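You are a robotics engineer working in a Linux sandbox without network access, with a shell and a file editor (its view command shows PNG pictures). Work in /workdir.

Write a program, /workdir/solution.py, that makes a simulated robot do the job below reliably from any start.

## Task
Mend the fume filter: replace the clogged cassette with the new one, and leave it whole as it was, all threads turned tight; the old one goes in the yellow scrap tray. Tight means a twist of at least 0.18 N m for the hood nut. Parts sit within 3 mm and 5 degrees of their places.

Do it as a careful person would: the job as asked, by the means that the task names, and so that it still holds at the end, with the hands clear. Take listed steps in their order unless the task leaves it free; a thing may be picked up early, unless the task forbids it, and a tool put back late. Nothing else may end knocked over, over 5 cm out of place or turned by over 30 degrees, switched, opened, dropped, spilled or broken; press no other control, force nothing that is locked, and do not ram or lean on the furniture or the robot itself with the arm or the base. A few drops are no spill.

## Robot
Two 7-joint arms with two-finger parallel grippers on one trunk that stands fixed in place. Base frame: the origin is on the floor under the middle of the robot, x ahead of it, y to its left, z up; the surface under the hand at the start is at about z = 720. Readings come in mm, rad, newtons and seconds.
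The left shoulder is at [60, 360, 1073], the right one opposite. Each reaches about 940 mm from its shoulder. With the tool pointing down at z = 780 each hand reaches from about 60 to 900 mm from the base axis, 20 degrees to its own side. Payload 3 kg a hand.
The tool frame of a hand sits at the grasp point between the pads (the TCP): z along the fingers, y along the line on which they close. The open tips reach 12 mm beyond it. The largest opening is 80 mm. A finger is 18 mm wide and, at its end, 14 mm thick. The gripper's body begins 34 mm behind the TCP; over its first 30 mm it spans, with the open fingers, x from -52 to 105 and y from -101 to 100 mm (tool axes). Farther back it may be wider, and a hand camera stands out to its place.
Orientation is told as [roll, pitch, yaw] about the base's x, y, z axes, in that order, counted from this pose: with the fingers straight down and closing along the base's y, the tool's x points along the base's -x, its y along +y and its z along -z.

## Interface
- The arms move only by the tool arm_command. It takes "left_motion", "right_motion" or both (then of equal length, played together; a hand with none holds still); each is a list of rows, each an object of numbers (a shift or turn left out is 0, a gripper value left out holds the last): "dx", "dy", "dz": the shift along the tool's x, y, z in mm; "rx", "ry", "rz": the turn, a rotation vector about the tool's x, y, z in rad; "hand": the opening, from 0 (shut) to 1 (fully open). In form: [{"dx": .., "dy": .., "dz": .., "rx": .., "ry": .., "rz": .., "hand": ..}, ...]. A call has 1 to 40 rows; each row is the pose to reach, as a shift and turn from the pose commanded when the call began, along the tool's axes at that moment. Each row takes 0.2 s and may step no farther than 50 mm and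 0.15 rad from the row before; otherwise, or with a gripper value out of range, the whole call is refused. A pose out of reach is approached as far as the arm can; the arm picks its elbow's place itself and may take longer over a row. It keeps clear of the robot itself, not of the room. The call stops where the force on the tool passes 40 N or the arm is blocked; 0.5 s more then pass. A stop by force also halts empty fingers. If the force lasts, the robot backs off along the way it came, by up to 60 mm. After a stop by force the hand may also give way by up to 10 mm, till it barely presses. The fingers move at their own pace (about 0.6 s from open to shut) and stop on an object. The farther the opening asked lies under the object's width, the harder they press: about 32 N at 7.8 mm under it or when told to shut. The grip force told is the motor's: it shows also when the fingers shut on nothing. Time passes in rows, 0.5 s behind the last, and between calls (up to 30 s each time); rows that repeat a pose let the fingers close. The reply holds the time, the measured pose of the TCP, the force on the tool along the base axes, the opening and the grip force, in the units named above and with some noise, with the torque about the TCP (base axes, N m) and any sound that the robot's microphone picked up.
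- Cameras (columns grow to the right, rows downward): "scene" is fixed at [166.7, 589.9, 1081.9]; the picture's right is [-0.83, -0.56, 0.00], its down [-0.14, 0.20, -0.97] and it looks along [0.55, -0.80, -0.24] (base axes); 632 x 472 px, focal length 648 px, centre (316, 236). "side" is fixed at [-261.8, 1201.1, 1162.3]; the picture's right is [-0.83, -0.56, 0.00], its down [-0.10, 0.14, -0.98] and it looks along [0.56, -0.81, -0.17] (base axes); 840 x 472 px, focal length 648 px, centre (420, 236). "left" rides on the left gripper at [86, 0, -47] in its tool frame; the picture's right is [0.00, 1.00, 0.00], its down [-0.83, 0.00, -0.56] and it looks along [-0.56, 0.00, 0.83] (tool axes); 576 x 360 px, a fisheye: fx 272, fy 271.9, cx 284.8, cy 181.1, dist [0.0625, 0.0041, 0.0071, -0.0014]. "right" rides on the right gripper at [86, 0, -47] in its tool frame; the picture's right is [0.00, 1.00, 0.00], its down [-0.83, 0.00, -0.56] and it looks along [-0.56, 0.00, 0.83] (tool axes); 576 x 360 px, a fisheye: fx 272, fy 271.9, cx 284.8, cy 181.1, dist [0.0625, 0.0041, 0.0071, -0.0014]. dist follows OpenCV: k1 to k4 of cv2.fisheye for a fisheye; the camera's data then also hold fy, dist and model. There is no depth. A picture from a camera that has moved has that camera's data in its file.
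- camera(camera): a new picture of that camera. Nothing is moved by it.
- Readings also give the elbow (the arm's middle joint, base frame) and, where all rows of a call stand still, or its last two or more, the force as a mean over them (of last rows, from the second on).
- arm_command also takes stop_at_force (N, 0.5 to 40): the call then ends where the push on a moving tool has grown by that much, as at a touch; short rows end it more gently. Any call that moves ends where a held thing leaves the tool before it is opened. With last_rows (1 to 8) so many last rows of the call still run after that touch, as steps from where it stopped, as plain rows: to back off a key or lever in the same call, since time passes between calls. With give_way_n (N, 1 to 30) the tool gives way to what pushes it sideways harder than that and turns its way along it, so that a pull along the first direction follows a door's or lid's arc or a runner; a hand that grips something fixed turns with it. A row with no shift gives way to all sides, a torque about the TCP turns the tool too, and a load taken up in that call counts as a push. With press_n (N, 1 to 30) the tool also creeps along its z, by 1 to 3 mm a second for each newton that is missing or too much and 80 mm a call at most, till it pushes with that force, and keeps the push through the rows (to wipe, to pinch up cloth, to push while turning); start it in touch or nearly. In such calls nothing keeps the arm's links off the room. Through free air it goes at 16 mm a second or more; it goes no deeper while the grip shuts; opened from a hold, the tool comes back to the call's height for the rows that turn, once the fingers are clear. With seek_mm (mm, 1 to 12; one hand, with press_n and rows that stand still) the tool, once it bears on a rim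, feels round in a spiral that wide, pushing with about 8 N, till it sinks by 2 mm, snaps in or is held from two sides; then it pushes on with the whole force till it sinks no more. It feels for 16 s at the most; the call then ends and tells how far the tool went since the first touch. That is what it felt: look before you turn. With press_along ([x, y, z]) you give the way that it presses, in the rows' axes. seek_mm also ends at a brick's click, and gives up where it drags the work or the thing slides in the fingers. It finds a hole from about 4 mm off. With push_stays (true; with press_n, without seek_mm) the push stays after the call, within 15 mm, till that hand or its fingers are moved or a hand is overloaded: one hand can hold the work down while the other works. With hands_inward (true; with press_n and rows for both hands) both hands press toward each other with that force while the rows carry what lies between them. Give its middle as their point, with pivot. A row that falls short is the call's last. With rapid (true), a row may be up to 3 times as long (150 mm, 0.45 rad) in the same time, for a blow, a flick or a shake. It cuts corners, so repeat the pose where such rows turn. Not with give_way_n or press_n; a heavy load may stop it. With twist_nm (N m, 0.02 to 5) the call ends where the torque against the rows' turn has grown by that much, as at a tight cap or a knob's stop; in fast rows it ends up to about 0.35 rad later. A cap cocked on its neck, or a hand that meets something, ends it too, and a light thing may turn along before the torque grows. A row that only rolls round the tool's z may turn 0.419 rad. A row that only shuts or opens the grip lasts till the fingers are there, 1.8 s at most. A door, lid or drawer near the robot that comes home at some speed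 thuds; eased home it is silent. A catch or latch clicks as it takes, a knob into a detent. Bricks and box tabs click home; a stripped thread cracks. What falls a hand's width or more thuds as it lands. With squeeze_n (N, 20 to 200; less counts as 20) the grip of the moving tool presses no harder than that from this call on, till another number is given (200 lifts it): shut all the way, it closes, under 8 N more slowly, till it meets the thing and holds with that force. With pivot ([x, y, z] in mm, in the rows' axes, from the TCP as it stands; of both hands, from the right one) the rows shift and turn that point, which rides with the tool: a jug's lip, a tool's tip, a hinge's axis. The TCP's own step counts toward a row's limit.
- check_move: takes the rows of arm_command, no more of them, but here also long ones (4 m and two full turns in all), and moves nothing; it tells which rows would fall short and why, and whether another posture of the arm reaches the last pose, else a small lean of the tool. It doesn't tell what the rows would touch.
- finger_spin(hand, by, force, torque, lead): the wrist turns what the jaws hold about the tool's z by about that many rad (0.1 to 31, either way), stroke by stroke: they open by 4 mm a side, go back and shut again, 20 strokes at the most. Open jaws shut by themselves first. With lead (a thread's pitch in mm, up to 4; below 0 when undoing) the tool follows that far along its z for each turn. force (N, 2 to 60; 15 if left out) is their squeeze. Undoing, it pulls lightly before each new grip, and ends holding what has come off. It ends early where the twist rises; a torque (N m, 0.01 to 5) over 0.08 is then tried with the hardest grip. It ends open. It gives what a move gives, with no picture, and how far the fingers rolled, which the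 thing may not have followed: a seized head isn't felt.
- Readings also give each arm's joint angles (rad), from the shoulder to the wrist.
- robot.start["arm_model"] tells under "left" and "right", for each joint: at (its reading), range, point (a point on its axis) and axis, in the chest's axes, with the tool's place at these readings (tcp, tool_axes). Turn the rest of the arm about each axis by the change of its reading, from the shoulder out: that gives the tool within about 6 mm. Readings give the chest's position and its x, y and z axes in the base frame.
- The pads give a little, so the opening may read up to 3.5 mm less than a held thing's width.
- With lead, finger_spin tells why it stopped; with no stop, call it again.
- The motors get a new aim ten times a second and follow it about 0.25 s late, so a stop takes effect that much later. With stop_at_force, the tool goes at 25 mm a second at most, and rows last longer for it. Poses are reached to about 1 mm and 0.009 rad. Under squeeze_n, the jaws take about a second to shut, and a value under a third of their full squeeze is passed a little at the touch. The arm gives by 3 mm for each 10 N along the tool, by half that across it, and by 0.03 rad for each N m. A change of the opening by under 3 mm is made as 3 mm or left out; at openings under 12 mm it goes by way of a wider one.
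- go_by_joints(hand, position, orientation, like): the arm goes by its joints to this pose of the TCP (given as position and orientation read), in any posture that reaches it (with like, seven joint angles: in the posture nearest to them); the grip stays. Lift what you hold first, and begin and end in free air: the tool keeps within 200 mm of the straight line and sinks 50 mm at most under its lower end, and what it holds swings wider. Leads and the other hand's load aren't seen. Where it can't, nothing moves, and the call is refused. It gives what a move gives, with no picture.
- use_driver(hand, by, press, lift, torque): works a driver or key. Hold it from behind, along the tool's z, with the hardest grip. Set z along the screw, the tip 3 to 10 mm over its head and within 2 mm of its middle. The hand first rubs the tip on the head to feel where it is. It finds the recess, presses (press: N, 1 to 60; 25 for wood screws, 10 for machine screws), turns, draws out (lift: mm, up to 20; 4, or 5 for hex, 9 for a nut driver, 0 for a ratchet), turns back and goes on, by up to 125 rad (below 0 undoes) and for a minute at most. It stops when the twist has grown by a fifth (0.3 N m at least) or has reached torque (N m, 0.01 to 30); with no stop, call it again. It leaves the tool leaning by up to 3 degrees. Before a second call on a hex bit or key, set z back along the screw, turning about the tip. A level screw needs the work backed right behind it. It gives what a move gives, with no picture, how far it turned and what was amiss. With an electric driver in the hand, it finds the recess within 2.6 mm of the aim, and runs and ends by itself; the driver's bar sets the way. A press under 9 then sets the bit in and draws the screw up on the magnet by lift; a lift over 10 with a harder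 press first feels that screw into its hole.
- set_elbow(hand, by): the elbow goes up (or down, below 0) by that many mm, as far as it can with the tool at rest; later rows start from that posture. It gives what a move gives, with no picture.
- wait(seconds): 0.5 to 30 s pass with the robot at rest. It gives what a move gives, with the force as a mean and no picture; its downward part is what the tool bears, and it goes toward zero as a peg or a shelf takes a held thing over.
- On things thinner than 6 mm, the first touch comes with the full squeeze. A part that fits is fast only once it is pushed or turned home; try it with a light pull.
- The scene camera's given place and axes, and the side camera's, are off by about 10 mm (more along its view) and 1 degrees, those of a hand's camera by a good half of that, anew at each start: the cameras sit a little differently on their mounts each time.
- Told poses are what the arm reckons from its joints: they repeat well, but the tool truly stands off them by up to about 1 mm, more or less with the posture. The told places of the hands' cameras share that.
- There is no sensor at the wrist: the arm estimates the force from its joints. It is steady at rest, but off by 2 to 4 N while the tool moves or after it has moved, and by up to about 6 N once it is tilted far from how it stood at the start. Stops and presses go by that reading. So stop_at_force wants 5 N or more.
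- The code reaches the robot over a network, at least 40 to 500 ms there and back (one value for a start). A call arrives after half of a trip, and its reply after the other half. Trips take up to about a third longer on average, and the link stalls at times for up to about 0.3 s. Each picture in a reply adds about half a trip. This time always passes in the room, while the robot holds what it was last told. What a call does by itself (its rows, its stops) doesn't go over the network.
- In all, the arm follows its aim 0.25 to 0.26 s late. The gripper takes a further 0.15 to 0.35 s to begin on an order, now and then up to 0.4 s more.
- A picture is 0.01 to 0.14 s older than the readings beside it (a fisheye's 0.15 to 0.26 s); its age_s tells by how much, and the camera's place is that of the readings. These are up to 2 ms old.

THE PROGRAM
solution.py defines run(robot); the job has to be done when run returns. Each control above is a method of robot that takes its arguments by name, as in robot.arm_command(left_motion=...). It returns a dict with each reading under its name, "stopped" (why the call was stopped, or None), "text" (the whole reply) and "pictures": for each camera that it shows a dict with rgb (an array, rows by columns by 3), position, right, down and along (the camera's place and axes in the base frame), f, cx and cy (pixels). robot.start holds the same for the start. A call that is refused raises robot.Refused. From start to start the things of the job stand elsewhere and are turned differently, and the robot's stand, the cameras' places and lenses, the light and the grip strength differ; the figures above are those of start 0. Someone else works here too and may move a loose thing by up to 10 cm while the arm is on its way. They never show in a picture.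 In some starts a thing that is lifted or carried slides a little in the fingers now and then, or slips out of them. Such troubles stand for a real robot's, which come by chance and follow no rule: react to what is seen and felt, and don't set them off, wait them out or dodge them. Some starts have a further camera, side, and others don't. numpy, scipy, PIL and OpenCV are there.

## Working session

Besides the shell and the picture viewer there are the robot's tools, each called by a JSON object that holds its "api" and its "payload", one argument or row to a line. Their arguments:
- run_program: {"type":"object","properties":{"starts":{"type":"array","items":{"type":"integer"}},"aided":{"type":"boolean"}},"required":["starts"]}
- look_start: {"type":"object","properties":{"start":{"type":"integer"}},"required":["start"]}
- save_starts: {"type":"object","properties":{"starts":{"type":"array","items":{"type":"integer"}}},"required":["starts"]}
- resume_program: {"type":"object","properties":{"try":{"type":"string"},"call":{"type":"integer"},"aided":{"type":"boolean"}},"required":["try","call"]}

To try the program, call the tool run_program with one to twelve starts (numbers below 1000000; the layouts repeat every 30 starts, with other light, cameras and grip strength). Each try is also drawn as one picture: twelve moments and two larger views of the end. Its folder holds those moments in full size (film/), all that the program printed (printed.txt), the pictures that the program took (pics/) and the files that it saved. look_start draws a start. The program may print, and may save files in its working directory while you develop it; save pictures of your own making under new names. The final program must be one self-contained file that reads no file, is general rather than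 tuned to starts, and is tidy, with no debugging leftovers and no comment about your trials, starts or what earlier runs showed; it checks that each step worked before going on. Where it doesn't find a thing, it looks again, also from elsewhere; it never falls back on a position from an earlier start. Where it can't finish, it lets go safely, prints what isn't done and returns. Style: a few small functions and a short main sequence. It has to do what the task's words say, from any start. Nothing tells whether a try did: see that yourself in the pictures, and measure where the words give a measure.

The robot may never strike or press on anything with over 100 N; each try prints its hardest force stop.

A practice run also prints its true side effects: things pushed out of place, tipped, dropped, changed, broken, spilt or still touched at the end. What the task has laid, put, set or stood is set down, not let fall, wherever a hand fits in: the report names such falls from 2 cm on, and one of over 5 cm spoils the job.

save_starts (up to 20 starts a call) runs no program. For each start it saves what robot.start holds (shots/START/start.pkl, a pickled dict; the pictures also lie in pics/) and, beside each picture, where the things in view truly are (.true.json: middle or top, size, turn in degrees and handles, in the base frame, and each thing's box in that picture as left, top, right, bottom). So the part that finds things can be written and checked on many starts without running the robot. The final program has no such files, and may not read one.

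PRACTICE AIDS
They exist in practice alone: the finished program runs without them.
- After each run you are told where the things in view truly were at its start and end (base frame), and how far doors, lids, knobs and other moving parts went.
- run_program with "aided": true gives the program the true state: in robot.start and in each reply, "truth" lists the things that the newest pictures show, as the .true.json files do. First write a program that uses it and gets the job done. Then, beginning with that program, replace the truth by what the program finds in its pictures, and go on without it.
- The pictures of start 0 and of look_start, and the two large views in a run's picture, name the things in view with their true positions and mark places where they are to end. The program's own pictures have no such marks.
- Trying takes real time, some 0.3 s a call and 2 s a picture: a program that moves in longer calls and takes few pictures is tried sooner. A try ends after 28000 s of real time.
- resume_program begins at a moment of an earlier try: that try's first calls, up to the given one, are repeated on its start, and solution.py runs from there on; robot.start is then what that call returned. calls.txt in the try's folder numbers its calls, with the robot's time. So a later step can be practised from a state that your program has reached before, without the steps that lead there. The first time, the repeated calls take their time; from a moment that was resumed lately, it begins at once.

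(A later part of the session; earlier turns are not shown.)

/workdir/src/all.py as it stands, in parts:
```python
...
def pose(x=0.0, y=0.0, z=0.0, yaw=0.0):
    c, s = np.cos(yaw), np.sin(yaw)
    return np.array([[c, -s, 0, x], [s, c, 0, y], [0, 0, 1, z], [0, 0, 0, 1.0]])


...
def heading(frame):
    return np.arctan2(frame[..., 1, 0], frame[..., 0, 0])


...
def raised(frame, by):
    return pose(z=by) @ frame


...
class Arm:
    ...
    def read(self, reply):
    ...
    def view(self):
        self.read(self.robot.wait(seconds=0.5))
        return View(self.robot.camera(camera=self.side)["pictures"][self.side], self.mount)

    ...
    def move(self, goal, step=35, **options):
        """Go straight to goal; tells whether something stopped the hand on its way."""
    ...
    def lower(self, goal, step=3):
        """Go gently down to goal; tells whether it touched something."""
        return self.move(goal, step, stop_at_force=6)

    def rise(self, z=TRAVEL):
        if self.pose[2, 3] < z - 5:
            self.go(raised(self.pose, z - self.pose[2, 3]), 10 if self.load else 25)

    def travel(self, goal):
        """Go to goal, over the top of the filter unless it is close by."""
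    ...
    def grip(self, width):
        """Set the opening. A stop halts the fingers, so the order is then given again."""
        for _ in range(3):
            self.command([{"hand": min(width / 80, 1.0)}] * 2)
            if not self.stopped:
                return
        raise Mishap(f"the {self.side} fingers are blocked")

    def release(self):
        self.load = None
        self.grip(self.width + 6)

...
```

```bash
cd /workdir; ls runs | sed 's/_start.*//' | uniq -c | tr '\n' ' '; echo; for f in runs/0*/log.txt; do l=$(grep "seated" $f | tail -1); case "$l" in *845\)*) echo "$(basename $(dirname $f)) ${l##*tilt}";; esac; done; for r in 022 023 024 025 026 027 031 032 033 036 038 039 040 041; do for d in runs/${r}_*; do echo "== $d"; head -c 900 $d/printed.txt; done; done 2>/dev/null | cut -c1-170 | head -90
```

```text
      1 003       1 004       1 005       1 006       1 007       1 008       1 009       1 010       4 011       4 012       2 013       6 014       8 015       6 016       3 017       3 018       1 019      12 020      12 021       1 022       1 023       1 024       1 025       1 026       1 027       4 028       6 029      12 030       1 031       1 032       1 033       1 034       1 035       1 036       6 037       1 038       1 039       1 040       1 041       3 042       1 043      12 044 
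016_start0  0 [(-148, 845), (126, 851)]
016_start26  0 [(-147, 845), (155, 851)]
016_start6  0 [(-144, 845), (155, 851)]
016_start8  0 [(-129, 845), (-129, 845)]
017_start41  0 [(-136, 845), (-115, 845)]
017_start50  0 [(-138, 845), (-116, 845)]
017_start56  0 [(-134, 845), (-114, 845)]
018_start44  0 [(-148, 845), (95, 845)]
018_start58  0 [(125, 845), (40, 845)]
020_start42  0 [(-178, 845), (-140, 845)]
020_start45  0 [(-163, 845), (-117, 845)]
020_start46  0 [(-88, 845), (-115, 845)]
020_start48  0 [(-48, 845), (-117, 845)]
020_start49  0 [(-152, 845), (-119, 845)]
020_start51  0 [(-136, 845), (-136, 845)]
020_start53  0 [(-147, 845), (-116, 845)]
020_start54  0 [(-164, 845), (-116, 845)]
020_start55  0 [(-140, 845), (-157, 845)]
020_start57  0 [(-115, 845), (-139, 845)]
020_start59  0 [(-175, 845), (-123, 845)]
020_start82  0 [(-153, 845), (-91, 845)]
028_start131  0 [(-123, 845), (-100, 845)]
028_start135  0 [(-164, 845), (-131, 845)]
028_start136  0 [(-69, 845), (-158, 845)]
037_start131  0 [(-129, 845), (-70, 845)]
037_start163  0 [(-111, 845), (-128, 845)]
037_start204  0 [(-169, 845), (-139, 845)]
037_start208  0 [(-163, 845), (-132, 845)]
037_start209  0 [(-157, 845), (-131, 845)]
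042_start201  0 [(-131, 845), (-140, 845)]
042_start210  0 [(-138, 845), (-135, 845)]
== runs/022_start131
[[  1.   -0.    0.  775.2]
 [  0.    1.    0.  136.3]
 [  0.    0.    1.  854. ]
 [  0.    0.    0.    1. ]]
finger_spin {'hand': 'left', 'by': 31, 'force': 30, 'torque': 0.25} 
    time_s: 1177.6 | left_position: [775.2, 135.8, 850.7] | left_orientation: [0.003, 0.0, 2.525] | left_wrist_force: [-0.4, -1.1, -1.8] | left_mean force: [-0.61, -1.01,
arm_command None [775.2, 136.6, 854.2] [0.001, -0.002, -0.935] [-0.1, 0.0, -1.7] [-0.08, -0.06, -0.07] 40.3 0.1 [(-177.0, 845.0), (157.0, 851.0)]
arm_command None [775.0, 135.9, 853.4] [-0.002, 0.0, 0.004] [0.6, 0.3, -1.3] [-0.04, 0.02, -0.19] 40.3 0.0 [(174.0, 845.0), (157.0, 851.0)]
finger_spin {'hand': 'left', 'by': 31, 'force': 30, 'torque': 0.25} 
    time_s: 1198.2 | left_position== runs/023_start131
[{'name': 'hood nut', 'centre': [775.0, 136.0, 848.0], 'size': [26.0, 26.0, 15.0], 'yaw': 101.0, 'tilt': 0, 'foot_top_z': [840.0, 855.0]}, {'name': 'hood nut', 'centre': 
1115.0 new ca [775.0, 69.0, 800.0] y-90.0 t0; fleece [775.0, 70.0, 820.0] y-90.0 t0; inlet  [775.0, 70.0, 847.0] y-90.0 t0; hood n [775.0, 136.0, 848.0] y101.0 t0; hood n
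1118.7 new ca [775.0, 69.0, 800.0] y-90.0 t0; fleece [775.0, 70.0, 820.0] y-90.0 t0; inlet  [775.0, 70.0, 847.0] y-90.0 t0; hood n [775.0, 136.0, 848.0] y101.0 t0; hood n
spin 1126.9 2.007 2 None [775.3, 136.1, 853.8] new ca [775.0, 69.0, 800.0] y-90.0 t0; fleece [775.0, 70.0, 820.0] y-90.0 t0; inlet  [775.0, 70.0, 847.0] y-90.0 t0; hood n
spin 1177.6 16.546 7 None [775.2, 135.8, 850.7] inlet  z847.0 y-90.0 t0; hood n z845.0 y-159.0 t0; hood n z851.0 y157.0 t0;
.05, 0.09]
right_grip_width: 61.4
right_grasp_force: 0.1
right_joint angles: [-0.187, -0.766, 0.185, 2.665, 0.133, 1.239, -0.099]
right_elbow: [-95.0, -315.2, 1357.0]
chest position: [0.2, -0.1, 1073.0]
chest axes: [[1.0, 0.0, 0.0], [0.0, 1.0, 0.0], [0.0, 0.0, 1.0]]
fingers rolled: 16.546
strokes: 7
1180.4 inlet  z847.0 y-90.0 t0; hood n z845.0 y-168.0 t0; hood n z851.0 y157.0 t0; []
1182.1 inlet  z847.0 y-90.0 t0; hood n z845.0 y-175.0 t0; hood n z851.0 y157.0 t0; []
1183.8 inlet  z847.0 y-90.0 t0; hood n z845.0 y180.0 t0; hood n z851.0 y157.0 t0; []
1185.4 inlet  z847.0 y-90.0 t0; hood n z845.0 y174.0 t0; hood n z851.0 y157.0 t0; []
1187.1 inlet  z847.0 y-90.0 t0; hood n z845.0 y173.0 t0; hood n z851.0 y157.0 t0; []
1188.8 inlet  z847.0 y-90.0 t0; hood n z845.0 y1== runs/025_start131
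spin 31 1177.6 16.546 7  [775.2, 135.8, 850.7] z845 y-159; z851 y157;
spin 31 1198.2 0.035 2 the twist at the wrist rose to [774.4, 136.2, 856.1] z845 y158; z851 y157;
 gripped 1202.5 z845 y148; z851 y157; [-5.9, 1.6, 4.7] [-0.4, 0.02, -0.32] [775.0, 136.1, 854.2]
 nipped 1205.7 z845 y138; z851 y157; [-1.8, -1.1, 1.2] [0.22, -0.19, 0.03] [774.7, 136.3, 853.8]
 open 1208.8 z845 y132; z851 y157; [-1.1, 0.5, -0.4] [-0.1, -0.16, -0.05] [775.1, 137.4, 854.1]
spin 0.6 1221.2 0.017 2 the twist at the wrist rose to [773.7, 136.8, 858.9] z845 y123; z851 y157;
spin 31 1239.0 1.065 3 the twist at the wrist rose to [775.6, 134.7, 863.4] z845 y119; z851 y157;
 gripped 1244.9 z845 y119; z851 y157; [1.4, 1.0, -1.1] [0.2, -0.05, -0.2] [775.2, 136.2, 854.3]
 nipped 1248.1 z845 y116; z851 y157; [4.2, -0.5, -2.7] [-0.22, -0.08, -0.17] [775.1, 136.2, 854.8]
 open 1251.2 z845 y116; z851 y157; [-0.4, 0.3, -0.== runs/026_start134
start stopped in row 1 (left hand): the force on the tool passed its limit at 40 N (the readings are from after the stop); the commanded pose is now the measured one [531
then [531.0, 61.5, 743.3] [-0.6, 0.6, 0.4] 35.0 0.1
down 0 [531.1, 61.9, 743.9] [-0.9, 1.4, -0.5] 59.0 0.0
  shut None [531.1, 61.9, 743.8] [-0.1, 1.6, 0.2] 35.0 37.1
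down 0 [530.5, 61.6, 743.6] [-0.4, 0.7, -0.1] 59.0 0.1
  shut None [530.6, 61.6, 743.6] [-0.3, 0.6, -0.1] 35.0 37.2
down 2 [531.5, 61.6, 746.0] [-0.5, -0.9, -0.1] 59.0 0.1
  shut None [531.3, 61.6, 746.0] [-1.5, 1.0, -0.7] 35.0 37.1
down -1 [531.2, 61.3, 741.9] [-1.4, 1.0, -0.1] 59.0 0.1
  shut None [531.3, 61.4, 741.8] [-1.5, 1.1, -0.1] 35.0 36.7
touch w 80 [540.2, 300.1, 732.4] [-0.4, 2.5, -1.1] 79.9 0.0
touch w 59 [540.3, 300.0, 732.5] [-1.5, 1.7, 0.9] 59.0 0.1
touch w 35 [540.5, 300.1, 732.4] [-0.6, 0.6, -0.2]== runs/027_start135
fleece cassette (0, 0) open 12 press 5 touch z 740.5 end [-50.   0.   0.]  [1.0, -1.6, 4.6] asked (-50, 0) went [-49.   0.] turned -3.0 tilt 0
fleece cassette (-25.5, 0) open 50 press 5 touch z 740.6 end [30. -0.  1.]  [-0.6, 0.1, 4.6] asked (30, 0) went [29.  0.] turned 3.0 tilt 0
fleece cassette (0, 0) open 50 press 3 touch z 740.5 end [-30. -10.   0.]  [0.9, -1.8, 4.2] asked (-30, -10) went [-29. -10.] turned 0.0 tilt 0
inlet hood (0, 0) open 12 press 5 touch z 754.5 end [ 0. 40.  0.]  [-0.4, -2.7, 5.5] asked (0, 40) went [ 1. 30.] turned 0.0 tilt 0
hood nut (0, 0) open 12 press 5 touch z 735.7 end [-38.  -0.   1.]  [2.1, -1.4, 5.4] asked (-40, 0) went [-38.   0.] turned 0.0 tilt 0
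hood nut (0, 0) open 0 press 5 touch z 735.4 end [ 0. 40.  1.]  [-0.1, -2.4, 4.6] asked (0, 40) went [ 0. 38.] turned 0.0 tilt 0
== runs/031_start201
start 1029.3 [823.6, 237.5, 854.4] [-0.002, -0.002, -0.522] F [-0.3, -3.0, 1.0] M [0.24, -0.05, 0.05] w 39.1 [0.141, 0.993, 0.03, 1.087, -0.024, 1.061, -0.353]
spin 1101.9 [825.1, 236.1, 851.7] [-0.002, -0.003, -1.182] F [-0.3, -3.3, 0.0] M [0.3, -0.06, -0.01] w 39.1 [0.075, 1.012, 0.141, 1.068, -0.133, 1.068, -0.967]
time_s: 1101.9
left_position: [825.1, 236.1, 851.7]
left_orientation: [-0.002, -0.003, -1.182]
left_wrist_force: [-0.3, -3.3, 0.0]
left_mean force: [-0.19, -3.24, 0.17]
left_moment: [0.3, -0.06, -0.01]
left_grip_width: 39.1
left_grasp_force: 0.0
left_joint angles: [0.075, 1.012, 0.141, 1.068, -0.133, 1.068, -0.967]
left_elbow: [369.2, 325.1, 1171.1]
right_position: [379.8, -349.4, 1099.2]
right_orientation: [0.0, 0.002, 0.0]
right_wrist_force: [-0.9, -1.4, -0.7]
right_mean force: [-0.88, -1.43, -0.77]
right_moment: [-0.14, 0.23, -0.14]
right_grip_width: 80.0
right_grasp_for== runs/032_start201
down 0.08 t 1108 rolled 16.214 8 the twist at the wrist rose to the torque asked fo [825.3, 235.9, 852.1] [(845.0, -106.0), (851.0, 153.0)]
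   back t 1134 rolled -3.281 3  [825.3, 236.3, 853.8] [(846.0, 139.0), (851.0, 153.0)]
down 0.25 t 1165 rolled 4.102 4 the twist at the wrist rose to the torque asked fo [825.3, 236.2, 853.6] [(845.0, -127.0), (851.0, 153.0)]
   back t 1193 rolled -4.381 3  [825.3, 236.1, 854.4] [(846.0, -178.0), (851.0, 153.0)]
down 0.08 t 1227 rolled 4.119 4 the twist at the wrist rose to the torque asked fo [825.1, 235.8, 852.5] [(845.0, -103.0), (851.0, 153.0)]
   back t 1253 rolled -2.356 3  [825.1, 237.0, 853.4] [(846.0, 89.0), (851.0, 153.0)]
down 0.25 t 1283 rolled 3.63 4 the twist at the wrist rose to the torque asked fo [825.9, 236.0, 853.2] [(845.0, -134.0), (851.0, 153.0)]
   back t 1311 rolled -4.363 3  [825.1, 236.0, 854.1] [(846.0, 173.0), (851.0, 153.== runs/033_start201
start left 1112.6 [824.9, 104.8, 853.0] [0.003, -0.016, -0.52] F [0.0, -2.9, 2.3] M [0.24, 0.03, 0.08] w 49.3 [0.304, 1.216, 0.049, 0.686, -0.049, 1.225, -0.185]
[([826.0, 171.0, 847.0], -90.0, 0), ([825.0, 236.0, 845.0], -127.0, 0), ([825.0, 104.0, 851.0], 153.0, 0)]
```

```bash
cd /workdir; for f in $(grep -l " SP " runs/*/log.txt); do echo "== $f"; grep " SP \| NIP \|LATER" $f | cut -c1-175; done | head -70; grep -n "spin\|seated" runs/042_start210/log.txt | tail -18 | cut -c1-170
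```

```text
== runs/014_start10/log.txt
  47.0 #27 SP -1.2 {'force': 30} yaw -90.0 -> -21.0 rolled -1.204 strokes 2 None [0.8 -0.3 -0.6] 
 104.5 #59 SP -2.3 {'force': 30} yaw -134.0 -> -125.0 rolled -0.314 strokes 3 it turns too hard, or the strokes slip, at about 0.46 N m [-0.1 0.1 0.1] 
 173.6 #62 SP 31 {'force': 30, 'lead': 1.0, 'torque': 0.4} yaw -125.0 -> -127.0 rolled 11.135 strokes 8 None [1.8 -0.5 2.3] 
 199.0 #65 SP -2.3 {'force': 30} yaw -127.0 -> -129.0 rolled -0.157 strokes 3 it turns too hard, or the strokes slip, at about 0.46 N m [-0.5 -0.5 -0.8] 
 234.4 #68 SP 31 {'force': 15, 'lead': 1.0, 'torque': 0.4} yaw -129.0 -> -130.0 rolled 6.615 strokes 4 the twist at the wrist rose to the torque asked for [0.2 0.4 0.7] 
 263.2 #72 SP -2.3 {'force': 30} yaw -130.0 -> -124.0 rolled -0.262 strokes 3 it turns too hard, or the strokes slip, at about 0.54 N m [0.8 1.3 -0.2] 
 309.0 #75 SP 31 {'force': 30, 'lead': 1.0, 'torque': 0.5} yaw -124.0 -> -129.0 rolled 7.103 strokes 5 the twist at the wrist rose to the torque asked for [-0.3 0.2 0.5] 
 336.7 #79 SP -2.3 {'force': 30} yaw -129.0 -> -132.0 rolled -0.052 strokes 3 it turns too hard, or the strokes slip, at about 0.59 N m [0.3 0.7 0.2] 
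 381.8 #82 SP 31 {'force': 15, 'lead': 1.0, 'torque': 0.5} yaw -132.0 -> -133.0 rolled 6.667 strokes 5 the twist at the wrist rose to the torque asked for [-0.8 0.4 1.7] 
 410.7 #86 SP -2.3 {'force': 30} yaw -133.0 -> -134.0 rolled -0.035 strokes 3 it turns too hard, or the strokes slip, at about 0.75 N m [0.2 0.7 0.0] 
 481.3 #89 SP 31 {'force': 30, 'lead': 1.0, 'torque': 0.3} yaw -134.0 -> -136.0 rolled 12.287 strokes 8 the twist at the wrist rose to the torque asked for [0.7 1.2 1.9] 
 504.3 #92 SP -2.3 {'force': 30} yaw -136.0 -> -124.0 rolled -0.157 strokes 3 it turns too hard, or the strokes slip, at about 0.48 N m [0.1 0.7 0.2] 
 574.0 #95 SP 31 {'force': 30, 'lead': 1.0, 'torque': 0.4} yaw -124.0 -> -130.0 rolled 11.24 strokes 7 the twist at the wrist rose to the torque asked for [0.8 -0.7 1.6] 
 587.8 #98 SP 0.8 {'force': 15, 'torque': 0.4} yaw -130.0 -> -130.0 rolled 0.803 strokes 1 None [-1.2 1.1 -0.2] 
 598.5 #101 SP 0.8 {'force': 30, 'torque': 0.4} yaw -130.0 -> -130.0 rolled 0.803 strokes 1 None [-0.2 0.7 0.3] 
 609.0 #104 SP 0.8 {'force': 30, 'torque': 0.6} yaw -130.0 -> -130.0 rolled 0.803 strokes 1 None [-1.4 1.1 0.4] 
== runs/014_start2/log.txt
  50.0 #27 SP -1.2 {'force': 30} yaw -90.0 -> -22.0 rolled -1.204 strokes 2 None [0.6 -0.3 0.7] 
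  98.6 #59 SP -2.3 {'force': 30} yaw -98.0 -> 33.0 rolled -2.304 strokes 2 None [0.8 -2.2 0.2] 
 130.6 #62 SP 31 {'force': 30, 'lead': 1.0, 'torque': 0.4} yaw 33.0 -> -119.0 rolled 2.426 strokes 3 the twist at the wrist rose to the torque asked for [0.7 0.0 -0.8] 
 154.7 #65 SP -2.3 {'force': 30} yaw -119.0 -> -120.0 rolled -0.157 strokes 3 it turns too hard, or the strokes slip, at about 0.60 N m [-0.2 0.4 0.2] 
 219.0 #68 SP 31 {'force': 15, 'lead': 1.0, 'torque': 0.4} yaw -120.0 -> -123.0 rolled 13.614 strokes 5 None [1.0 -0.1 0.6] 
 242.8 #71 SP -2.3 {'force': 30} yaw -123.0 -> -120.0 rolled -0.14 strokes 3 it turns too hard, or the strokes slip, at about 0.55 N m [-0.5 0.5 0.4] 
 312.0 #74 SP 31 {'force': 30, 'lead': 1.0, 'torque': 0.5} yaw -120.0 -> -127.0 rolled 11.502 strokes 6 None [-0.3 -0.9 0.5] 
 336.1 #77 SP -2.3 {'force': 30} yaw -127.0 -> -115.0 rolled -0.14 strokes 3 it turns too hard, or the strokes slip, at about 0.61 N m [-0.1 0.2 0.6] 
 406.8 #80 SP 31 {'force': 15, 'lead': 1.0, 'torque': 0.5} yaw -115.0 -> -121.0 rolled 16.755 strokes 6 None [0.9 -0.7 0.9] 
 431.4 #83 SP -2.3 {'force': 30} yaw -121.0 -> -114.0 rolled -0.262 strokes 3 it turns too hard, or the strokes slip, at about 0.43 N m [0.3 -0.1 0.6] 
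 447.6 #86 SP 31 {'force': 30, 'lead': 1.0, 'torque': 0.3} yaw -114.0 -> -119.0 rolled 0.192 strokes 2 the twist at the wrist rose to the torque asked for [0.3 0.8 -0.1] 
 473.7 #89 SP -2.3 {'force': 30} yaw -119.0 -> 2.0 rolled -2.304 strokes 4 None [1.0 -1.5 0.6] 
 505.3 #92 SP 31 {'force': 30, 'lead': 1.0, 'torque': 0.4} yaw 2.0 -> -121.0 rolled 1.972 strokes 3 the twist at the wrist rose to the torque asked for [0.7 -0.9 -0.5] 
 518.6 #95 SP 0.8 {'force': 15, 'torque': 0.4} yaw -121.0 -> -121.0 rolled 0.803 strokes 1 None [0.7 0.4 0.4] 
 537.8 #98 SP 0.8 {'force': 30, 'torque': 0.4} yaw -121.0 -> -122.0 rolled 0.803 strokes 2 None [0.8 0.2 0.0] 
 549.6 #101 SP 0.8 {'force': 30, 'torque': 0.6} yaw -122.0 -> -123.0 rolled 0.803 strokes 1 None [0.8 0.7 0.4] 
== runs/014_start4/log.txt
  53.5 #27 SP -1.2 {'force': 30} yaw -90.0 -> -21.0 rolled -1.204 strokes 2 None [0.7 0.5 0.9] 
 129.8 #59 SP -2.3 {'force': 30} yaw -129.0 -> -38.0 rolled -2.304 strokes 5 None [0.4 -0.0 0.2] 
 202.3 #62 SP 31 {'force': 30, 'lead': 1.0, 'torque': 0.4} yaw -38.0 -> -170.0 rolled 16.685 strokes 7 None [1.1 1.2 4.6] 
 230.0 #66 SP -2.3 {'force': 30} yaw -170.0 -> -162.0 rolled -0.157 strokes 3 it turns too hard, or the strokes slip, at about 0.57 N m [0.1 -0.2 2.4] 
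 312.7 #69 SP 31 {'force': 15, 'lead': 1.0, 'torque': 0.4} yaw -162.0 -> 180.0 rolled 12.165 strokes 9 the twist at the wrist rose to the torque asked for [-0.2 0.9 11.4] 
 338.3 #72 SP -2.3 {'force': 30} yaw 180.0 -> -160.0 rolled -0.262 strokes 3 it turns too hard, or the strokes slip, at about 0.52 N m [0.2 -0.3 4.6] 
 416.2 #75 SP 31 {'force': 30, 'lead': 1.0, 'torque': 0.5} yaw -160.0 -> 159.0 rolled 13.631 strokes 8 the force on the tool passed its limit at 45 N (the readings are from af
 445.4 #79 SP -2.3 {'force': 30} yaw 161.0 -> 173.0 rolled -0.262 strokes 3 it turns too hard, or the strokes slip, at about 0.57 N m [1.0 0.4 5.6] 
 512.7 #82 SP 31 {'force': 15, 'lead': 1.0, 'torque': 0.5} yaw 173.0 -> -178.0 rolled 14.434 strokes 6 None [0.2 0.4 11.5] 
 544.6 #86 SP -2.3 {'force': 30} yaw -178.0 -> -154.0 rolled -0.401 strokes 3 it turns too hard, or the strokes slip, at about 0.48 N m [0.2 -0.3 3.7] 
 563.4 #89 SP 31 {'force': 30, 'lead': 1.0, 'torque': 0.3} yaw -154.0 -> -166.0 rolled 0.803 strokes 2 the twist at the wrist rose to the torque asked for [-1.4 0.5 2.1] 
 587.7 #92 SP -2.3 {'force': 30} yaw -166.0 -> -154.0 rolled -0.297 strokes 3 it turns too hard, or the strokes slip, at about 0.59 N m [0.1 -0.4 1.5] 
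 648.7 #95 SP 31 {'force': 30, 'lead': 1.0, 'torque': 0.4} yaw -154.0 -> 170.0 rolled 12.898 strokes 6 the twist at the wrist rose to the torque asked for [-0.1 0.2 9.4] 
 665.2 #99 SP 0.8 {'force': 15, 'torque': 0.4} yaw 170.0 -> 170.0 rolled 0.803 strokes 1 None [0.3 0.2 2.1] 
 676.0 #102 SP 0.8 {'force': 30, 'torque': 0.4} yaw 170.0 -> 169.0 rolled 0.803 strokes 1 None [-0.1 0.2 1.3] 
 687.0 #105 SP 0.8 {'force': 30, 'torque': 0.6} yaw 169.0 -> 167.0 rolled 0.803 strokes 1 None [-0.2 0.1 1.1] 
== runs/014_start5/log.txt
  47.4 #27 SP -1.2 {'force': 30} yaw -90.0 -> -21.0 rolled -1.204 strokes 2 None [-0.8 0.1 0.2] 
 107.6 #59 SP -2.3 {'force': 30} yaw -129.0 -> -125.0 rolled -0.262 strokes 3 it turns too hard, or the strokes slip, at about 0.44 N m [0.0 1.1 1.3] 
 172.6 #62 SP 31 {'force': 30, 'lead': 1.0, 'torque': 0.4} yaw -125.0 -> -128.0 rolled 12.915 strokes 7 the twist at the wrist rose to the torque asked for [-1.8 -0.2 0.8] 
 201.6 #66 SP -2.3 {'force': 30} yaw -128.0 -> -129.0 rolled -0.157 strokes 3 it turns too hard, or the strokes slip, at about 0.60 N m [-0.1 1.4 -0.3] 
 266.9 #69 SP 31 {'force': 15, 'lead': 1.0, 'torque': 0.4} yaw -129.0 -> -142.0 rolled 17.279 strokes 6 None [-2.7 1.5 1.6] 
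 297.9 #73 SP -2.3 {'force': 30} yaw -142.0 -> -132.0 rolled -0.157 strokes 3 it turns too hard, or the strokes slip, at about 0.52 N m [-0.4 0.7 0.2] 
 353.4 #76 SP 31 {'force': 30, 'lead': 1.0, 'torque': 0.5} yaw -132.0 -> -171.0 rolled 6.091 strokes 7 the twist at the wrist rose to the torque asked for [-0.8 0.0 3.1] 
 382.1 #80 SP -2.3 {'force': 30} yaw -169.0 -> -160.0 rolled -0.157 strokes 3 it turns too hard, or the strokes slip, at about 0.51 N m [-1.4 0.1 2.1] 
 447.8 #83 SP 31 {'force': 15, 'lead': 1.0, 'torque': 0.5} yaw -160.0 -> 178.0 rolled 9.128 strokes 8 the twist at the wrist rose to the torque asked for [-0.3 0.8 7.7] 
 476.3 #87 SP -2.3 {'force': 30} yaw 178.0 -> -175.0 rolled -0.454 strokes 3 it turns too hard, or the strokes slip, at about 0.46 N m [-0.5 0.9 3.6] 
 491.9 #90 SP 31 {'force': 30, 'lead': 1.0, 'torque': 0.3} yaw -175.0 -> -176.0 rolled 0.035 strokes 2 the twist at the wrist rose to the torque asked for [-0.1 0.7 3.2] 
 515.0 #93 SP -2.3 {'force': 30} yaw -176.0 -> -157.0 rolled -0.262 strokes 3 it turns too hard, or the strokes slip, at about 0.51 N m [-0.3 0.1 2.2] 
 583.6 #96 SP 31 {'force': 30, 'lead': 1.0, 'torque': 0.4} yaw -157.0 -> 157.0 rolled 14.382 strokes 6 the force on the tool passed its limit at 40 N (the readings are from af
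 596.7 #99 SP 0.8 {'force': 15, 'torque': 0.4} yaw 157.0 -> 155.0 rolled 0.803 strokes 1 None [0.1 0.0 2.8] 
 615.5 #102 SP 0.8 {'force': 30, 'torque': 0.4} yaw 155.0 -> 152.0 rolled 0.803 strokes 2 None [0.9 -0.3 5.4] 
 626.1 #105 SP 0.8 {'force': 30, 'torque': 0.6} yaw 152.0 -> 151.0 rolled 0.803 strokes 1 None [-0.7 0.9 1.8] 
== runs/014_start7/log.txt
  46.1 #27 SP -1.2 {'force': 30} yaw -90.0 -> -21.0 rolled -1.204 strokes 2 None [-1.1 0.6 0.9] 
139: 958.7 #282   spin 31 rolled 18.85 7  [725.1 35.8 853.8][0.2 0.5 119.7] [(150, 848), (157, 851)] 
140:1029.2 #285   spin 31 rolled 15.708 6  [724.5 36.3 854.9][-0.8 0.1 119.5] [(-31, 846), (157, 851)] 
141:1051.8 #288   spin 31 rolled 0.838 2 the twist at the wrist rose to the torqu [725.0 36.0 856.6][0.1 0.3 -55.5] [(-86, 845), (157, 851)] 
144:1131.0 #297   spin 31 rolled 17.453 6  [725.6 -95.4 856.1][-0.4 0.2 -100.0] [(-86, 845), (-129, 848)] 
145:1206.3 #300   spin 31 rolled 17.453 6  [725.1 -94.7 856.4][0.3 0.5 -100.5] [(-86, 845), (-49, 845)] 
146:1229.7 #303   spin 31 rolled 0.314 2 the twist at the wrist rose to the torqu [724.9 -95.3 857.4][0.0 0.0 157.5] [(-86, 845), (-74, 845)] 
149:1260.7 #312   spin 31 rolled 0.419 2 the twist at the wrist rose to the torqu [724.8 36.6 856.4][0.0 0.1 -87.2] [(-117, 845), (-74, 845)] 
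150:1279.0 #317   spin 0.6 rolled 0.0 2 the twist at the wrist rose to the torqu [724.9 36.7 857.2][-0.0 -0.1 -83.3] [(-138, 845), (-74, 845)] 
152:1281.7 #320   seated est-true [-1.4 0.1 0.5] dyaw 48.2 tilt 0 [(-138, 845), (-74, 845)]
155:1312.2 #327   spin 31 rolled 0.646 2 the twist at the wrist rose to the torqu [725.0 -95.0 857.6][0.2 0.4 -162.4] [(-138, 845), (-102, 845)] 
156:1329.9 #332   spin 0.6 rolled 0.017 2 the twist at the wrist rose to the torqu [725.3 -95.2 857.5][0.0 0.4 153.9] [(-138, 845), (-116, 845)] 
158:1332.6 #335   seated est-true [-1.0 1.7 0.5] dyaw 26.1 tilt 0 [(-138, 845), (-116, 845)]
162:1360.3 #341   spin 31 rolled 0.297 2 the twist at the wrist rose to the torqu [724.9 36.6 857.6][0.0 -0.1 -78.6] [(-138, 845), (-116, 845)] 
163:1378.3 #346   spin 0.6 rolled 0.0 2 the twist at the wrist rose to the torqu [724.8 38.5 857.4][0.0 0.0 -84.6] [(-138, 845), (-116, 845)] 
165:1381.0 #349   seated est-true [-1.4 0.1 0.5] dyaw 48.2 tilt 0 [(-138, 845), (-116, 845)]
169:1419.5 #355   spin 31 rolled 2.862 4 the twist at the wrist rose to the torqu [724.7 -95.4 856.2][0.0 0.0 55.8] [(-138, 845), (-120, 845)] 
170:1436.7 #360   spin 0.6 rolled 0.017 2 the twist at the wrist rose to the torqu [724.6 -95.4 857.7][0.0 0.0 35.7] [(-138, 845), (-135, 845)] 
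172:1439.4 #363   seated est-true [-1.0 1.7 0.5] dyaw 45.1 tilt 0 [(-138, 845), (-135, 845)]
```

```bash
cd /workdir; for r in 037_start131 028_start136 020_start48; do echo "== $r"; awk '/start_thread/{f=1} f' runs/$r/log.txt | grep "spin\|=====\|seated\|press_n\|!!" | cut -c1-175 | sed 's/the twist at the wrist rose to the torqu/TW/' | tail -26; done; grep -h seated runs/037_start131/log.txt | cut -c1-120; cat runs/032_start201/printed.txt | cut -c1-170 | grep down | head -24
```

```text
== 037_start131
 914.5 #276 ===== refit hood nut
 961.3 #294   move {'press_n': 5} False [774.5 135.9 859.0][-0.4 -0.5 -174.4] F[-8.4 3.5 6.3] M[0.15 -0.05 0.00] w 24.9
 965.7 #297 ===== run_down hood nut
1046.2 #302   spin 31 rolled 18.5 7  [774.6 136.2 850.3][0.3 -0.5 139.8] [(172, 848), (-144, 851)] 
1115.4 #304   spin 31 rolled 15.359 6  [774.9 136.5 852.5][0.3 0.2 139.7] [(14, 846), (-144, 851)] 
1140.1 #306   spin 31 rolled 1.553 3 TW [775.6 136.5 853.1][0.1 -0.2 -152.6] [(-79, 845), (-144, 851)] 
1143.6 #307 ===== run_down hood nut
1222.1 #313   spin 31 rolled 18.5 7  [774.9 4.2 851.2][0.0 0.2 139.1] [(-79, 845), (-130, 848)] 
1290.8 #315   spin 31 rolled 15.359 6  [776.1 3.9 853.0][-0.2 0.4 139.5] [(-79, 845), (79, 846)] 
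1312.4 #317   spin 31 rolled 1.117 3 TW [775.4 4.5 854.3][0.0 0.0 -142.2] [(-79, 845), (-3, 845)] 
1315.6 #318 ===== tighten hood nut
1338.6 #324   spin 31 rolled 0.192 2 TW [775.0 134.9 853.2][-0.2 0.3 -90.3] [(-112, 845), (-3, 845)] 
1357.7 #329   spin 0.6 rolled 0.017 2 TW [774.9 136.3 853.8][0.1 -0.2 -91.5] [(-122, 845), (-3, 845)] 
1360.6 #332   seated est-true [-0.2 -0.6 0.5] dyaw 32.1 tilt 0 [(-122, 845), (-3, 845)]
1360.6 #332 ===== tighten hood nut
1383.3 #337   spin 31 rolled 0.663 2 TW [775.5 3.6 853.4][0.0 0.1 -41.4] [(-122, 845), (-42, 845)] 
1401.2 #342   spin 0.6 rolled 0.0 2 TW [775.1 3.9 854.4][0.0 0.0 -85.1] [(-122, 845), (-55, 845)] 
1404.0 #345   seated est-true [0.1 -0.6 0.5] dyaw -34.9 tilt 0 [(-122, 845), (-55, 845)]
1404.0 #345 ===== tighten hood nut
1423.5 #350   spin 31 rolled 0.017 2 TW [775.1 135.8 853.9][0.0 0.0 -63.5] [(-122, 845), (-55, 845)] 
1442.2 #355   spin 0.6 rolled 0.157 2 TW [774.9 135.3 853.9][0.0 0.0 -100.5] [(-129, 845), (-55, 845)] 
1445.0 #358   seated est-true [-0.2 -0.6 0.5] dyaw 39.1 tilt 0 [(-129, 845), (-55, 845)]
1445.0 #358 ===== tighten hood nut
1465.2 #363   spin 31 rolled 0.017 2 TW [775.2 3.7 854.0][-0.2 0.0 -63.0] [(-129, 845), (-59, 845)] 
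1483.8 #368   spin 0.6 rolled 0.262 2 TW [775.1 3.0 853.8][-0.1 0.1 -100.1] [(-129, 845), (-70, 845)] 
1486.7 #371   seated est-true [0.1 -0.6 0.5] dyaw -19.9 tilt 0 [(-129, 845), (-70, 845)]
== 028_start136
 858.7 #264   move {'press_n': 5} False [675.7 53.7 858.9][0.1 0.2 -175.5] F[4.0 -0.5 4.9] M[-0.15 0.21 0.04] w 24.9
 862.0 #267 ===== refit hood nut
 900.9 #285   move {'press_n': 5} False [675.9 186.1 859.0][0.2 0.1 -174.6] F[3.0 2.1 6.2] M[-0.43 0.24 0.03] w 24.9
 904.8 #288 ===== run_down hood nut
 978.7 #293   spin 31 rolled 18.85 7  [675.2 185.8 851.6][-0.6 -0.1 120.2] [(-149, 848), (125, 851)] 
1057.9 #296   spin 31 rolled 16.668 8 TW [675.2 185.5 852.1][-0.0 0.8 -88.5] [(-58, 845), (125, 851)] 
1059.5 #297 ===== tighten hood nut
1132.9 #303   spin 31 rolled 19.373 7  [675.2 53.5 852.0][0.7 -0.2 119.3] [(-57, 845), (90, 848)] 
1211.6 #306   spin 31 rolled 16.301 8 TW [675.1 53.8 851.2][0.1 0.2 -84.7] [(-57, 845), (-145, 845)] 
1231.3 #311   spin 0.6 rolled 0.035 2 TW [674.5 54.6 854.1][0.1 0.0 -55.4] [(-57, 845), (-147, 845)] 
1233.9 #314   seated est-true [-0.6 0.5 0.5] dyaw 57.0 tilt 0 [(-57, 845), (-147, 845)]
1233.9 #314 ===== tighten hood nut
1253.7 #319   spin 31 rolled 0.017 2 TW [674.4 187.0 854.1][0.0 0.1 -60.0] [(-60, 845), (-147, 845)] 
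1271.8 #324   spin 0.6 rolled 0.244 2 TW [675.2 185.9 854.2][0.2 -0.2 -99.7] [(-69, 845), (-147, 845)] 
1274.4 #327   seated est-true [-0.6 0.5 0.5] dyaw -21.0 tilt 0 [(-69, 845), (-147, 845)]
1274.4 #327 ===== tighten hood nut
1297.1 #332   spin 31 rolled 1.047 3 TW [675.3 54.3 853.4][-0.2 -0.1 -122.0] [(-69, 845), (-152, 845)] 
1317.1 #337   spin 0.6 rolled 0.017 2 TW [674.8 53.7 854.4][0.1 0.3 -99.1] [(-69, 845), (-158, 845)] 
1319.7 #340   seated est-true [-0.6 0.5 0.5] dyaw 68.0 tilt 0 [(-69, 845), (-158, 845)]
== 020_start48
 872.4 #257   move {'press_n': 5} False [726.6 -46.8 859.1][0.0 0.2 -54.9] F[-2.6 -5.6 5.6] M[0.11 0.11 -0.11] w 24.8
 876.4 #260 ===== refit hood nut
 921.5 #279   move {'press_n': 5} False [724.9 86.4 858.7][0.0 0.0 -174.4] F[1.8 -1.4 3.9] M[0.00 0.28 -0.20] w 24.8
 925.3 #282 ===== tighten hood nut
 999.6 #287   spin 31 rolled 18.675 7  [724.2 86.6 851.5][0.2 -0.4 129.2] [(-107, 848), (156, 851)] 
1079.5 #290   spin 31 rolled 16.947 8 TW [724.2 85.8 851.3][-0.1 0.1 -112.5] [(-23, 845), (156, 851)] 
1099.8 #295   spin 0.6 rolled 0.314 2 TW [724.3 85.3 853.4][-0.1 0.1 -106.6] [(-47, 845), (156, 851)] 
1102.5 #298   seated est-true [0.5 0.7 0.5] dyaw -43.1 tilt 0 [(-47, 845), (156, 851)]
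1102.5 #298 ===== tighten hood nut
1181.2 #304   spin 31 rolled 18.85 7  [725.7 -45.5 854.6][0.4 0.4 -90.6] [(-47, 845), (150, 848)] 
1260.8 #307   spin 31 rolled 16.668 8 TW [725.4 -45.5 853.0][0.7 0.5 75.6] [(-47, 845), (-104, 845)] 
1278.7 #312   spin 0.6 rolled 0.017 2 TW [725.5 -45.1 853.4][-0.2 -0.4 63.1] [(-47, 845), (-117, 845)] 
1281.3 #315   seated est-true [1.9 0.8 0.5] dyaw 27.0 tilt 0 [(-47, 845), (-117, 845)]
1281.3 #315 ===== tighten hood nut
1307.4 #321   spin 31 rolled 0.297 2 TW [724.6 86.1 854.2][-0.1 -0.1 -79.3] [(-48, 845), (-117, 845)] 
1325.6 #326   spin 0.6 rolled 0.017 2 TW [724.4 87.1 853.8][-0.2 0.4 -87.5] [(-48, 845), (-117, 845)] 
1328.3 #329   seated est-true [0.5 0.7 0.5] dyaw -42.1 tilt 0 [(-48, 845), (-117, 845)]
 792.8 #213   seated est-true [-0.1 0.4 0.0] dyaw 0.1 tilt 0 [(-90, 727), (-30, 727)]
 832.5 #234   seated est-true [-0.1 0.4 0.0] dyaw 0.1 tilt 0 [(-90, 727), (-30, 727)]
 870.1 #255   seated est-true [-0.1 0.4 0.0] dyaw 0.1 tilt 0 [(-90, 727), (-30, 727)]
1360.6 #332   seated est-true [-0.2 -0.6 0.5] dyaw 32.1 tilt 0 [(-122, 845), (-3, 845)]
1404.0 #345   seated est-true [0.1 -0.6 0.5] dyaw -34.9 tilt 0 [(-122, 845), (-55, 845)]
1445.0 #358   seated est-true [-0.2 -0.6 0.5] dyaw 39.1 tilt 0 [(-129, 845), (-55, 845)]
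1486.7 #371   seated est-true [0.1 -0.6 0.5] dyaw -19.9 tilt 0 [(-129, 845), (-70, 845)]
down 0.08 t 1108 rolled 16.214 8 the twist at the wrist rose to the torque asked fo [825.3, 235.9, 852.1] [(845.0, -106.0), (851.0, 153.0)]
down 0.25 t 1165 rolled 4.102 4 the twist at the wrist rose to the torque asked fo [825.3, 236.2, 853.6] [(845.0, -127.0), (851.0, 153.0)]
down 0.08 t 1227 rolled 4.119 4 the twist at the wrist rose to the torque asked fo [825.1, 235.8, 852.5] [(845.0, -103.0), (851.0, 153.0)]
down 0.25 t 1283 rolled 3.63 4 the twist at the wrist rose to the torque asked fo [825.9, 236.0, 853.2] [(845.0, -134.0), (851.0, 153.0)]
down 0.08 t 1354 rolled 4.119 6 the twist at the wrist rose to the torque asked fo [825.1, 235.7, 853.2] [(845.0, -95.0), (851.0, 153.0)]
down 0.25 t 1411 rolled 4.102 4 the twist at the wrist rose to the torque asked fo [825.0, 236.4, 852.7] [(845.0, -128.0), (851.0, 153.0)]
down 0.08 t 1479 rolled 3.351 6 the twist at the wrist rose to the torque asked fo [825.2, 236.2, 853.0] [(845.0, -96.0), (851.0, 153.0)]
down 0.25 t 1539 rolled 5.637 4 the twist at the wrist rose to the torque asked fo [825.0, 235.8, 853.4] [(845.0, -122.0), (851.0, 153.0)]
down 0.08 t 1600 rolled 3.211 4 the twist at the wrist rose to the torque asked fo [825.3, 235.9, 853.1] [(845.0, -94.0), (851.0, 153.0)]
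down 0.25 t 1658 rolled 4.538 4 the twist at the wrist rose to the torque asked fo [825.3, 236.2, 853.5] [(845.0, -136.0), (851.0, 153.0)]
down 0.08 t 1700 rolled 2.182 3 the twist at the wrist rose to the torque asked fo [825.1, 235.8, 852.9] [(845.0, -102.0), (851.0, 153.0)]
down 0.25 t 1760 rolled 4.992 4 the twist at the wrist rose to the torque asked fo [825.3, 236.5, 853.2] [(845.0, -125.0), (851.0, 153.0)]
down 0.08 t 1818 rolled 3.229 4 the twist at the wrist rose to the torque asked fo [825.1, 236.0, 853.6] [(845.0, -94.0), (851.0, 153.0)]
down 0.25 t 1875 rolled 4.084 4 the twist at the wrist rose to the torque asked fo [825.3, 236.0, 853.5] [(845.0, -132.0), (851.0, 153.0)]
down 0.08 t 1935 rolled 4.363 4 the twist at the wrist rose to the torque asked fo [825.8, 235.8, 853.3] [(845.0, -100.0), (851.0, 153.0)]
down 0.25 t 1991 rolled 4.084 4 the twist at the wrist rose to the torque asked fo [825.6, 236.2, 853.6] [(845.0, -125.0), (851.0, 153.0)]
down 0.08 t 2050 rolled 3.648 4 the twist at the wrist rose to the torque asked fo [825.3, 236.0, 854.1] [(845.0, -103.0), (851.0, 153.0)]
down 0.25 t 2104 rolled 3.63 4 the twist at the wrist rose to the torque asked fo [825.1, 236.4, 853.2] [(845.0, -128.0), (851.0, 153.0)]
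down 0.08 t 2162 rolled 3.351 4 the twist at the wrist rose to the torque asked fo [825.5, 236.1, 853.2] [(845.0, -100.0), (851.0, 153.0)]
down 0.25 t 2218 rolled 3.648 4 the twist at the wrist rose to the torque asked fo [824.9, 236.3, 853.5] [(845.0, -128.0), (851.0, 153.0)]
down 0.08 t 2265 rolled 2.374 3 the twist at the wrist rose to the torque asked fo [825.2, 235.9, 853.3] [(845.0, -94.0), (851.0, 153.0)]
down 0.25 t 2326 rolled 4.992 4 the twist at the wrist rose to the torque asked fo [825.3, 236.7, 852.4] [(845.0, -132.0), (851.0, 153.0)]
down 0.08 t 2376 rolled 2.618 3 the twist at the wrist rose to the torque asked fo [824.9, 236.0, 853.8] [(845.0, -95.0), (851.0, 153.0)]
down 0.25 t 2437 rolled 4.538 4 the twist at the wrist rose to the torque asked fo [825.2, 235.9, 852.7] [(845.0, -125.0), (851.0, 153.0)]
```

```bash
cd /workdir; cat > dev/exp_meas.py <<'E'

def run(robot):
    s = robot.start
    arms = [Arm(robot, x) for x in ("left", "right")]
    r = robot.camera(camera="scene")
    def nuts(r): return sorted([t for t in r.get("truth", []) if t.get("name") == "hood nut"], key=lambda t: -t["centre"][1])
    N = nuts(r) or nuts(s); print([(t["centre"], t["yaw"]) for t in N])
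    for t in N:
        arm = arms[0] if t["centre"][1] > 0 else arms[1]
        for o in arms:
            if o is not arm: o.travel(o.rest)
        hand = pose(*t["centre"][:2], 855, 0.0)
        def sweep(tag, sign, n):
            base = arm.pose.copy(); out = []
            for i in range(n + 1):
                arm.move(base @ pose(yaw=sign * 0.035 * i))
                r = arm.read(robot.wait(seconds=0.5))
                y = [x["yaw"] for x in nuts(r) if abs(x["centre"][1] - t["centre"][1]) < 5]
                out.append("%.0f:%.2f/%s" % (np.degrees(heading(arm.pose)), r[arm.side + "_moment"][2], y and int(y[0])))
            print(tag, " ".join(out), flush=True)
        arm.travel(raised(hand, 40)); arm.grip(49); arm.view()
        sweep("air  ", -1, 5); arm.move(raised(hand, 40))
        arm.lower(hand, 5); arm.grip(0)
        sweep("tight", -1, 9)
        arm.release(); arm.move(hand); arm.grip(0)
        sweep("undo ", 1, 14)
        arm.release(); arm.rise()
E
cat src/all.py dev/exp_meas.py > solution.py; tail -3 runs/044_start220/calls.txt; tail -2 runs/044_start214/calls.txt
```

```text
368 1460.2 s arm_command
369 1461.6 s arm_command
370 1462.4 s arm_command
404 1535.7 s arm_command
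405 1536.5 s arm_command
```

{"api": "resume_program", "payload": {
  "try": "044_start220",
  "call": 370,
  "aided": true
}}

```text
start 220: the program ran to its end; ended at 1621 s after 153 calls; force stops 0; side effects: none; picture: runs/045_start220/film.png
truly, at the start (base frame, mm): carbon cassette middle [675.0, 70.0, 780.0], turned -90.0 degrees; new cassette middle [609.0, 242.0, 730.0], turned 165.0 degrees; fleece cassette middle [675.0, 70.0, 820.0], turned -90.0 degrees; inlet hood middle [675.0, 70.0, 847.0], turned -90.0 degrees; hood nut middle [675.0, 136.0, 845.0], turned -90.0 degrees; hood nut middle [675.0, 4.0, 845.0], turned -90.0 degrees; clogged cassette middle [675.0, 70.0, 800.0], turned -90.0 degrees; yellow scrap tray top [537.0, -174.0, 724.0], turned -98.0 degrees; yellow scrap tray middle [537.0, -174.0, 732.0], turned -98.0 degrees; vacuum former sheet frame middle [605.0, -630.0, 1023.0], slid to 190.0 (shut 0.0, open 190.0); leaflet middle [859.0, -95.0, 853.0], turned -90.0 degrees; whale rib middle [574.0, 458.0, 750.0], turned -90.0 degrees
truly, at the end (base frame, mm): carbon cassette middle [675.0, 70.0, 780.0], turned -90.0 degrees; new cassette middle [675.0, 70.0, 800.0], turned 90.0 degrees; fleece cassette middle [675.0, 71.0, 820.0], turned -90.0 degrees; inlet hood middle [676.0, 70.0, 847.0], turned -90.0 degrees; hood nut middle [675.0, 136.0, 845.0], turned -35.0 degrees; hood nut middle [675.0, 4.0, 845.0], turned -95.0 degrees; clogged cassette middle [536.0, -174.0, 734.0], turned -98.0 degrees; yellow scrap tray top [537.0, -174.0, 724.0], turned -98.0 degrees; leaflet middle [859.0, -95.0, 853.0], turned -90.0 degrees; yellow scrap tray middle [537.0, -174.0, 732.0], turned -98.0 degrees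; digit tube middle [999.0, -20.0, 759.0], turned 100.0 degrees; digit tube middle [999.0, 30.0, 759.0], turned 105.0 degrees; dot lamp middle [999.0, 80.0, 748.0], turned 90.0 degrees; vacuum former sheet frame middle [605.0, -630.0, 1023.0], slid to 190.0 (shut 0.0, open 190.0); tube holder middle [1025.0, 5.0, 727.0], turned 90.0 degrees; digit tube middle [1051.0, -20.0, 759.0], turned 70.0 degrees
truly, parts that move: vacuum former sheet frame slides from 0 (shut) to 190 (open) mm: 190 at the start, 190 to 190 on the way, 190 at the end
[([675.0, 136.0, 845.0], -38.0), ([675.0, 4.0, 845.0], -98.0)]
air   0:-0.09/-38 -2:-0.17/-38 -4:-0.13/-38 -6:-0.05/-38 -8:-0.14/-38 -10:-0.05/-38
tight 0:-0.31/-38 -2:-0.28/-38 -4:-0.19/-38 -6:-0.32/-38 -7:-0.12/-38 -10:0.11/-38 -12:0.22/-39 -14:0.25/-39 -16:0.13/-39 -18:0.04/-40
undo  0:-0.16/-40 2:-0.37/-39 4:-0.42/-39 6:-0.44/-39 8:-0.37/-38 10:-0.32/-38 12:-0.06/-38 14:-0.02/-38 16:-0.14/-38 18:-0.11/-38 20:-0.29/-38 22:-0.17/-38 24:-0.26/-37 26:-0.27/-36 28:-0.29/-35
air   0:-0.06/-98 -1:-0.10/-98 -4:-0.14/-98 -6:-0.12/-98 -8:0.01/-98 -10:-0.08/-98
tight 0:-0.14/-98 -2:-0.34/-98 -4:-0.27/-98 -6:-0.10/-98 -8:-0.06/-98 -10:0.12/-98 -12:-0.06/-99 -14:-0.09/-99 -16:-0.07/-100 -18:0.04/-100
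undo  -0:-0.18/-100 2:-0.27/-100 4:-0.31/-99 6:-0.26/-99 8:-0.14/-99 10:-0.15/-99 12:-0.37/-99 14:-0.05/-98 16:-0.04/-98 18:-0.01/-98 20:-0.13/-98 22:-0.22/-98 24:-0.30/-98 26:-0.45/-97 28:-0.36/-96
```

{"api": "resume_program", "payload": {
  "try": "044_start214",
  "call": 405,
  "aided": true
}}

```text
start 214: the program ran to its end; ended at 1690 s after 153 calls; force stops 0; side effects: none; picture: runs/046_start214/film.png
truly, at the start (base frame, mm): carbon cassette middle [675.0, 20.0, 780.0], turned -90.0 degrees; new cassette middle [604.0, 214.0, 730.0], turned 143.0 degrees; fleece cassette middle [675.0, 20.0, 820.0], turned -90.0 degrees; inlet hood middle [675.0, 20.0, 847.0], turned -90.0 degrees; hood nut middle [675.0, 86.0, 845.0], turned -90.0 degrees; hood nut middle [675.0, -46.0, 845.0], turned -90.0 degrees; clogged cassette middle [675.0, 20.0, 800.0], turned -90.0 degrees; yellow scrap tray top [600.0, -201.0, 724.0], turned -123.0 degrees; whale rib middle [574.0, 408.0, 750.0], turned -90.0 degrees; whale rib middle [575.0, 444.0, 770.0], turned -90.0 degrees; yellow scrap tray middle [600.0, -201.0, 732.0], turned -123.0 degrees
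truly, at the end (base frame, mm): carbon cassette middle [675.0, 20.0, 780.0], turned -90.0 degrees; new cassette middle [675.0, 21.0, 800.0], turned 90.0 degrees; fleece cassette middle [675.0, 20.0, 820.0], turned -90.0 degrees; inlet hood middle [675.0, 20.0, 847.0], turned -90.0 degrees; hood nut middle [675.0, 86.0, 845.0], turned 175.0 degrees; hood nut middle [675.0, -46.0, 845.0], turned -35.0 degrees; clogged cassette middle [599.0, -201.0, 734.0], turned -122.0 degrees; yellow scrap tray top [599.0, -201.0, 724.0], turned -123.0 degrees; leaflet middle [859.0, -145.0, 853.0], turned -90.0 degrees; yellow scrap tray middle [599.0, -201.0, 732.0], turned -123.0 degrees; digit tube middle [999.0, -20.0, 759.0], turned 105.0 degrees; digit tube middle [999.0, -70.0, 759.0], turned 100.0 degrees; dot lamp middle [999.0, 30.0, 748.0], turned 90.0 degrees; tube holder middle [1025.0, -45.0, 727.0], turned 90.0 degrees; whale rib middle [575.0, 444.0, 770.0], turned -90.0 degrees; digit tube middle [1051.0, -20.0, 759.0], turned 50.0 degrees
truly, parts that move: vacuum former sheet frame slides from 0 (shut) to 190 (open) mm: 190 at the start, 190 to 190 on the way, 190 at the end
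[([675.0, 86.0, 845.0], 168.0), ([675.0, -46.0, 845.0], -41.0)]
air   0:0.15/168 -2:0.12/168 -4:0.02/168 -6:0.02/168 -8:0.03/168 -10:0.13/168
tight -0:-0.11/168 -2:-0.04/168 -4:0.32/168 -6:0.17/168 -8:0.21/168 -10:0.08/168 -12:0.40/168 -14:0.49/168 -16:0.15/167 -18:0.14/167
undo  0:0.17/167 2:-0.02/167 4:0.12/167 6:-0.01/167 8:0.19/167 10:0.38/168 12:0.11/168 14:0.28/168 16:0.01/168 18:0.11/168 20:0.12/168 22:-0.11/169 24:-0.03/171 26:-0.12/173 28:-0.22/174
air   0:-0.06/-41 -2:-0.04/-41 -4:0.04/-41 -6:0.08/-41 -8:-0.17/-41 -10:-0.15/-41
tight -0:0.17/-41 -2:-0.01/-41 -5:0.00/-41 -6:-0.08/-41 -8:-0.10/-41 -10:0.04/-41 -12:0.00/-42 -14:0.02/-42 -16:0.32/-42 -18:0.18/-43
undo  0:0.18/-43 2:-0.07/-42 4:0.03/-42 6:-0.16/-42 8:-0.13/-42 10:0.12/-42 12:-0.07/-42 14:0.09/-42 16:-0.11/-41 18:0.05/-41 20:0.04/-41 22:-0.19/-40 24:-0.42/-39 26:-0.13/-37 28:-0.21/-35
```

```bash
cd /workdir; python3 - <<'E'
s=open('dev/exp_meas.py').read()
s=s.replace('''        sweep("tight", -1, 9)
        arm.release(); arm.move(hand); arm.grip(0)
        sweep("undo ", 1, 14)
''','''        sweep("tight", -1, 9) if t is N[0] else sweep("undo ", 1, 14)
''').replace('sweep("air  ", -1, 5); ','')
open('dev/exp_meas2.py','w').write(s)
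E
cat src/all.py dev/exp_meas2.py > solution.py
```

```text
(no output)
```

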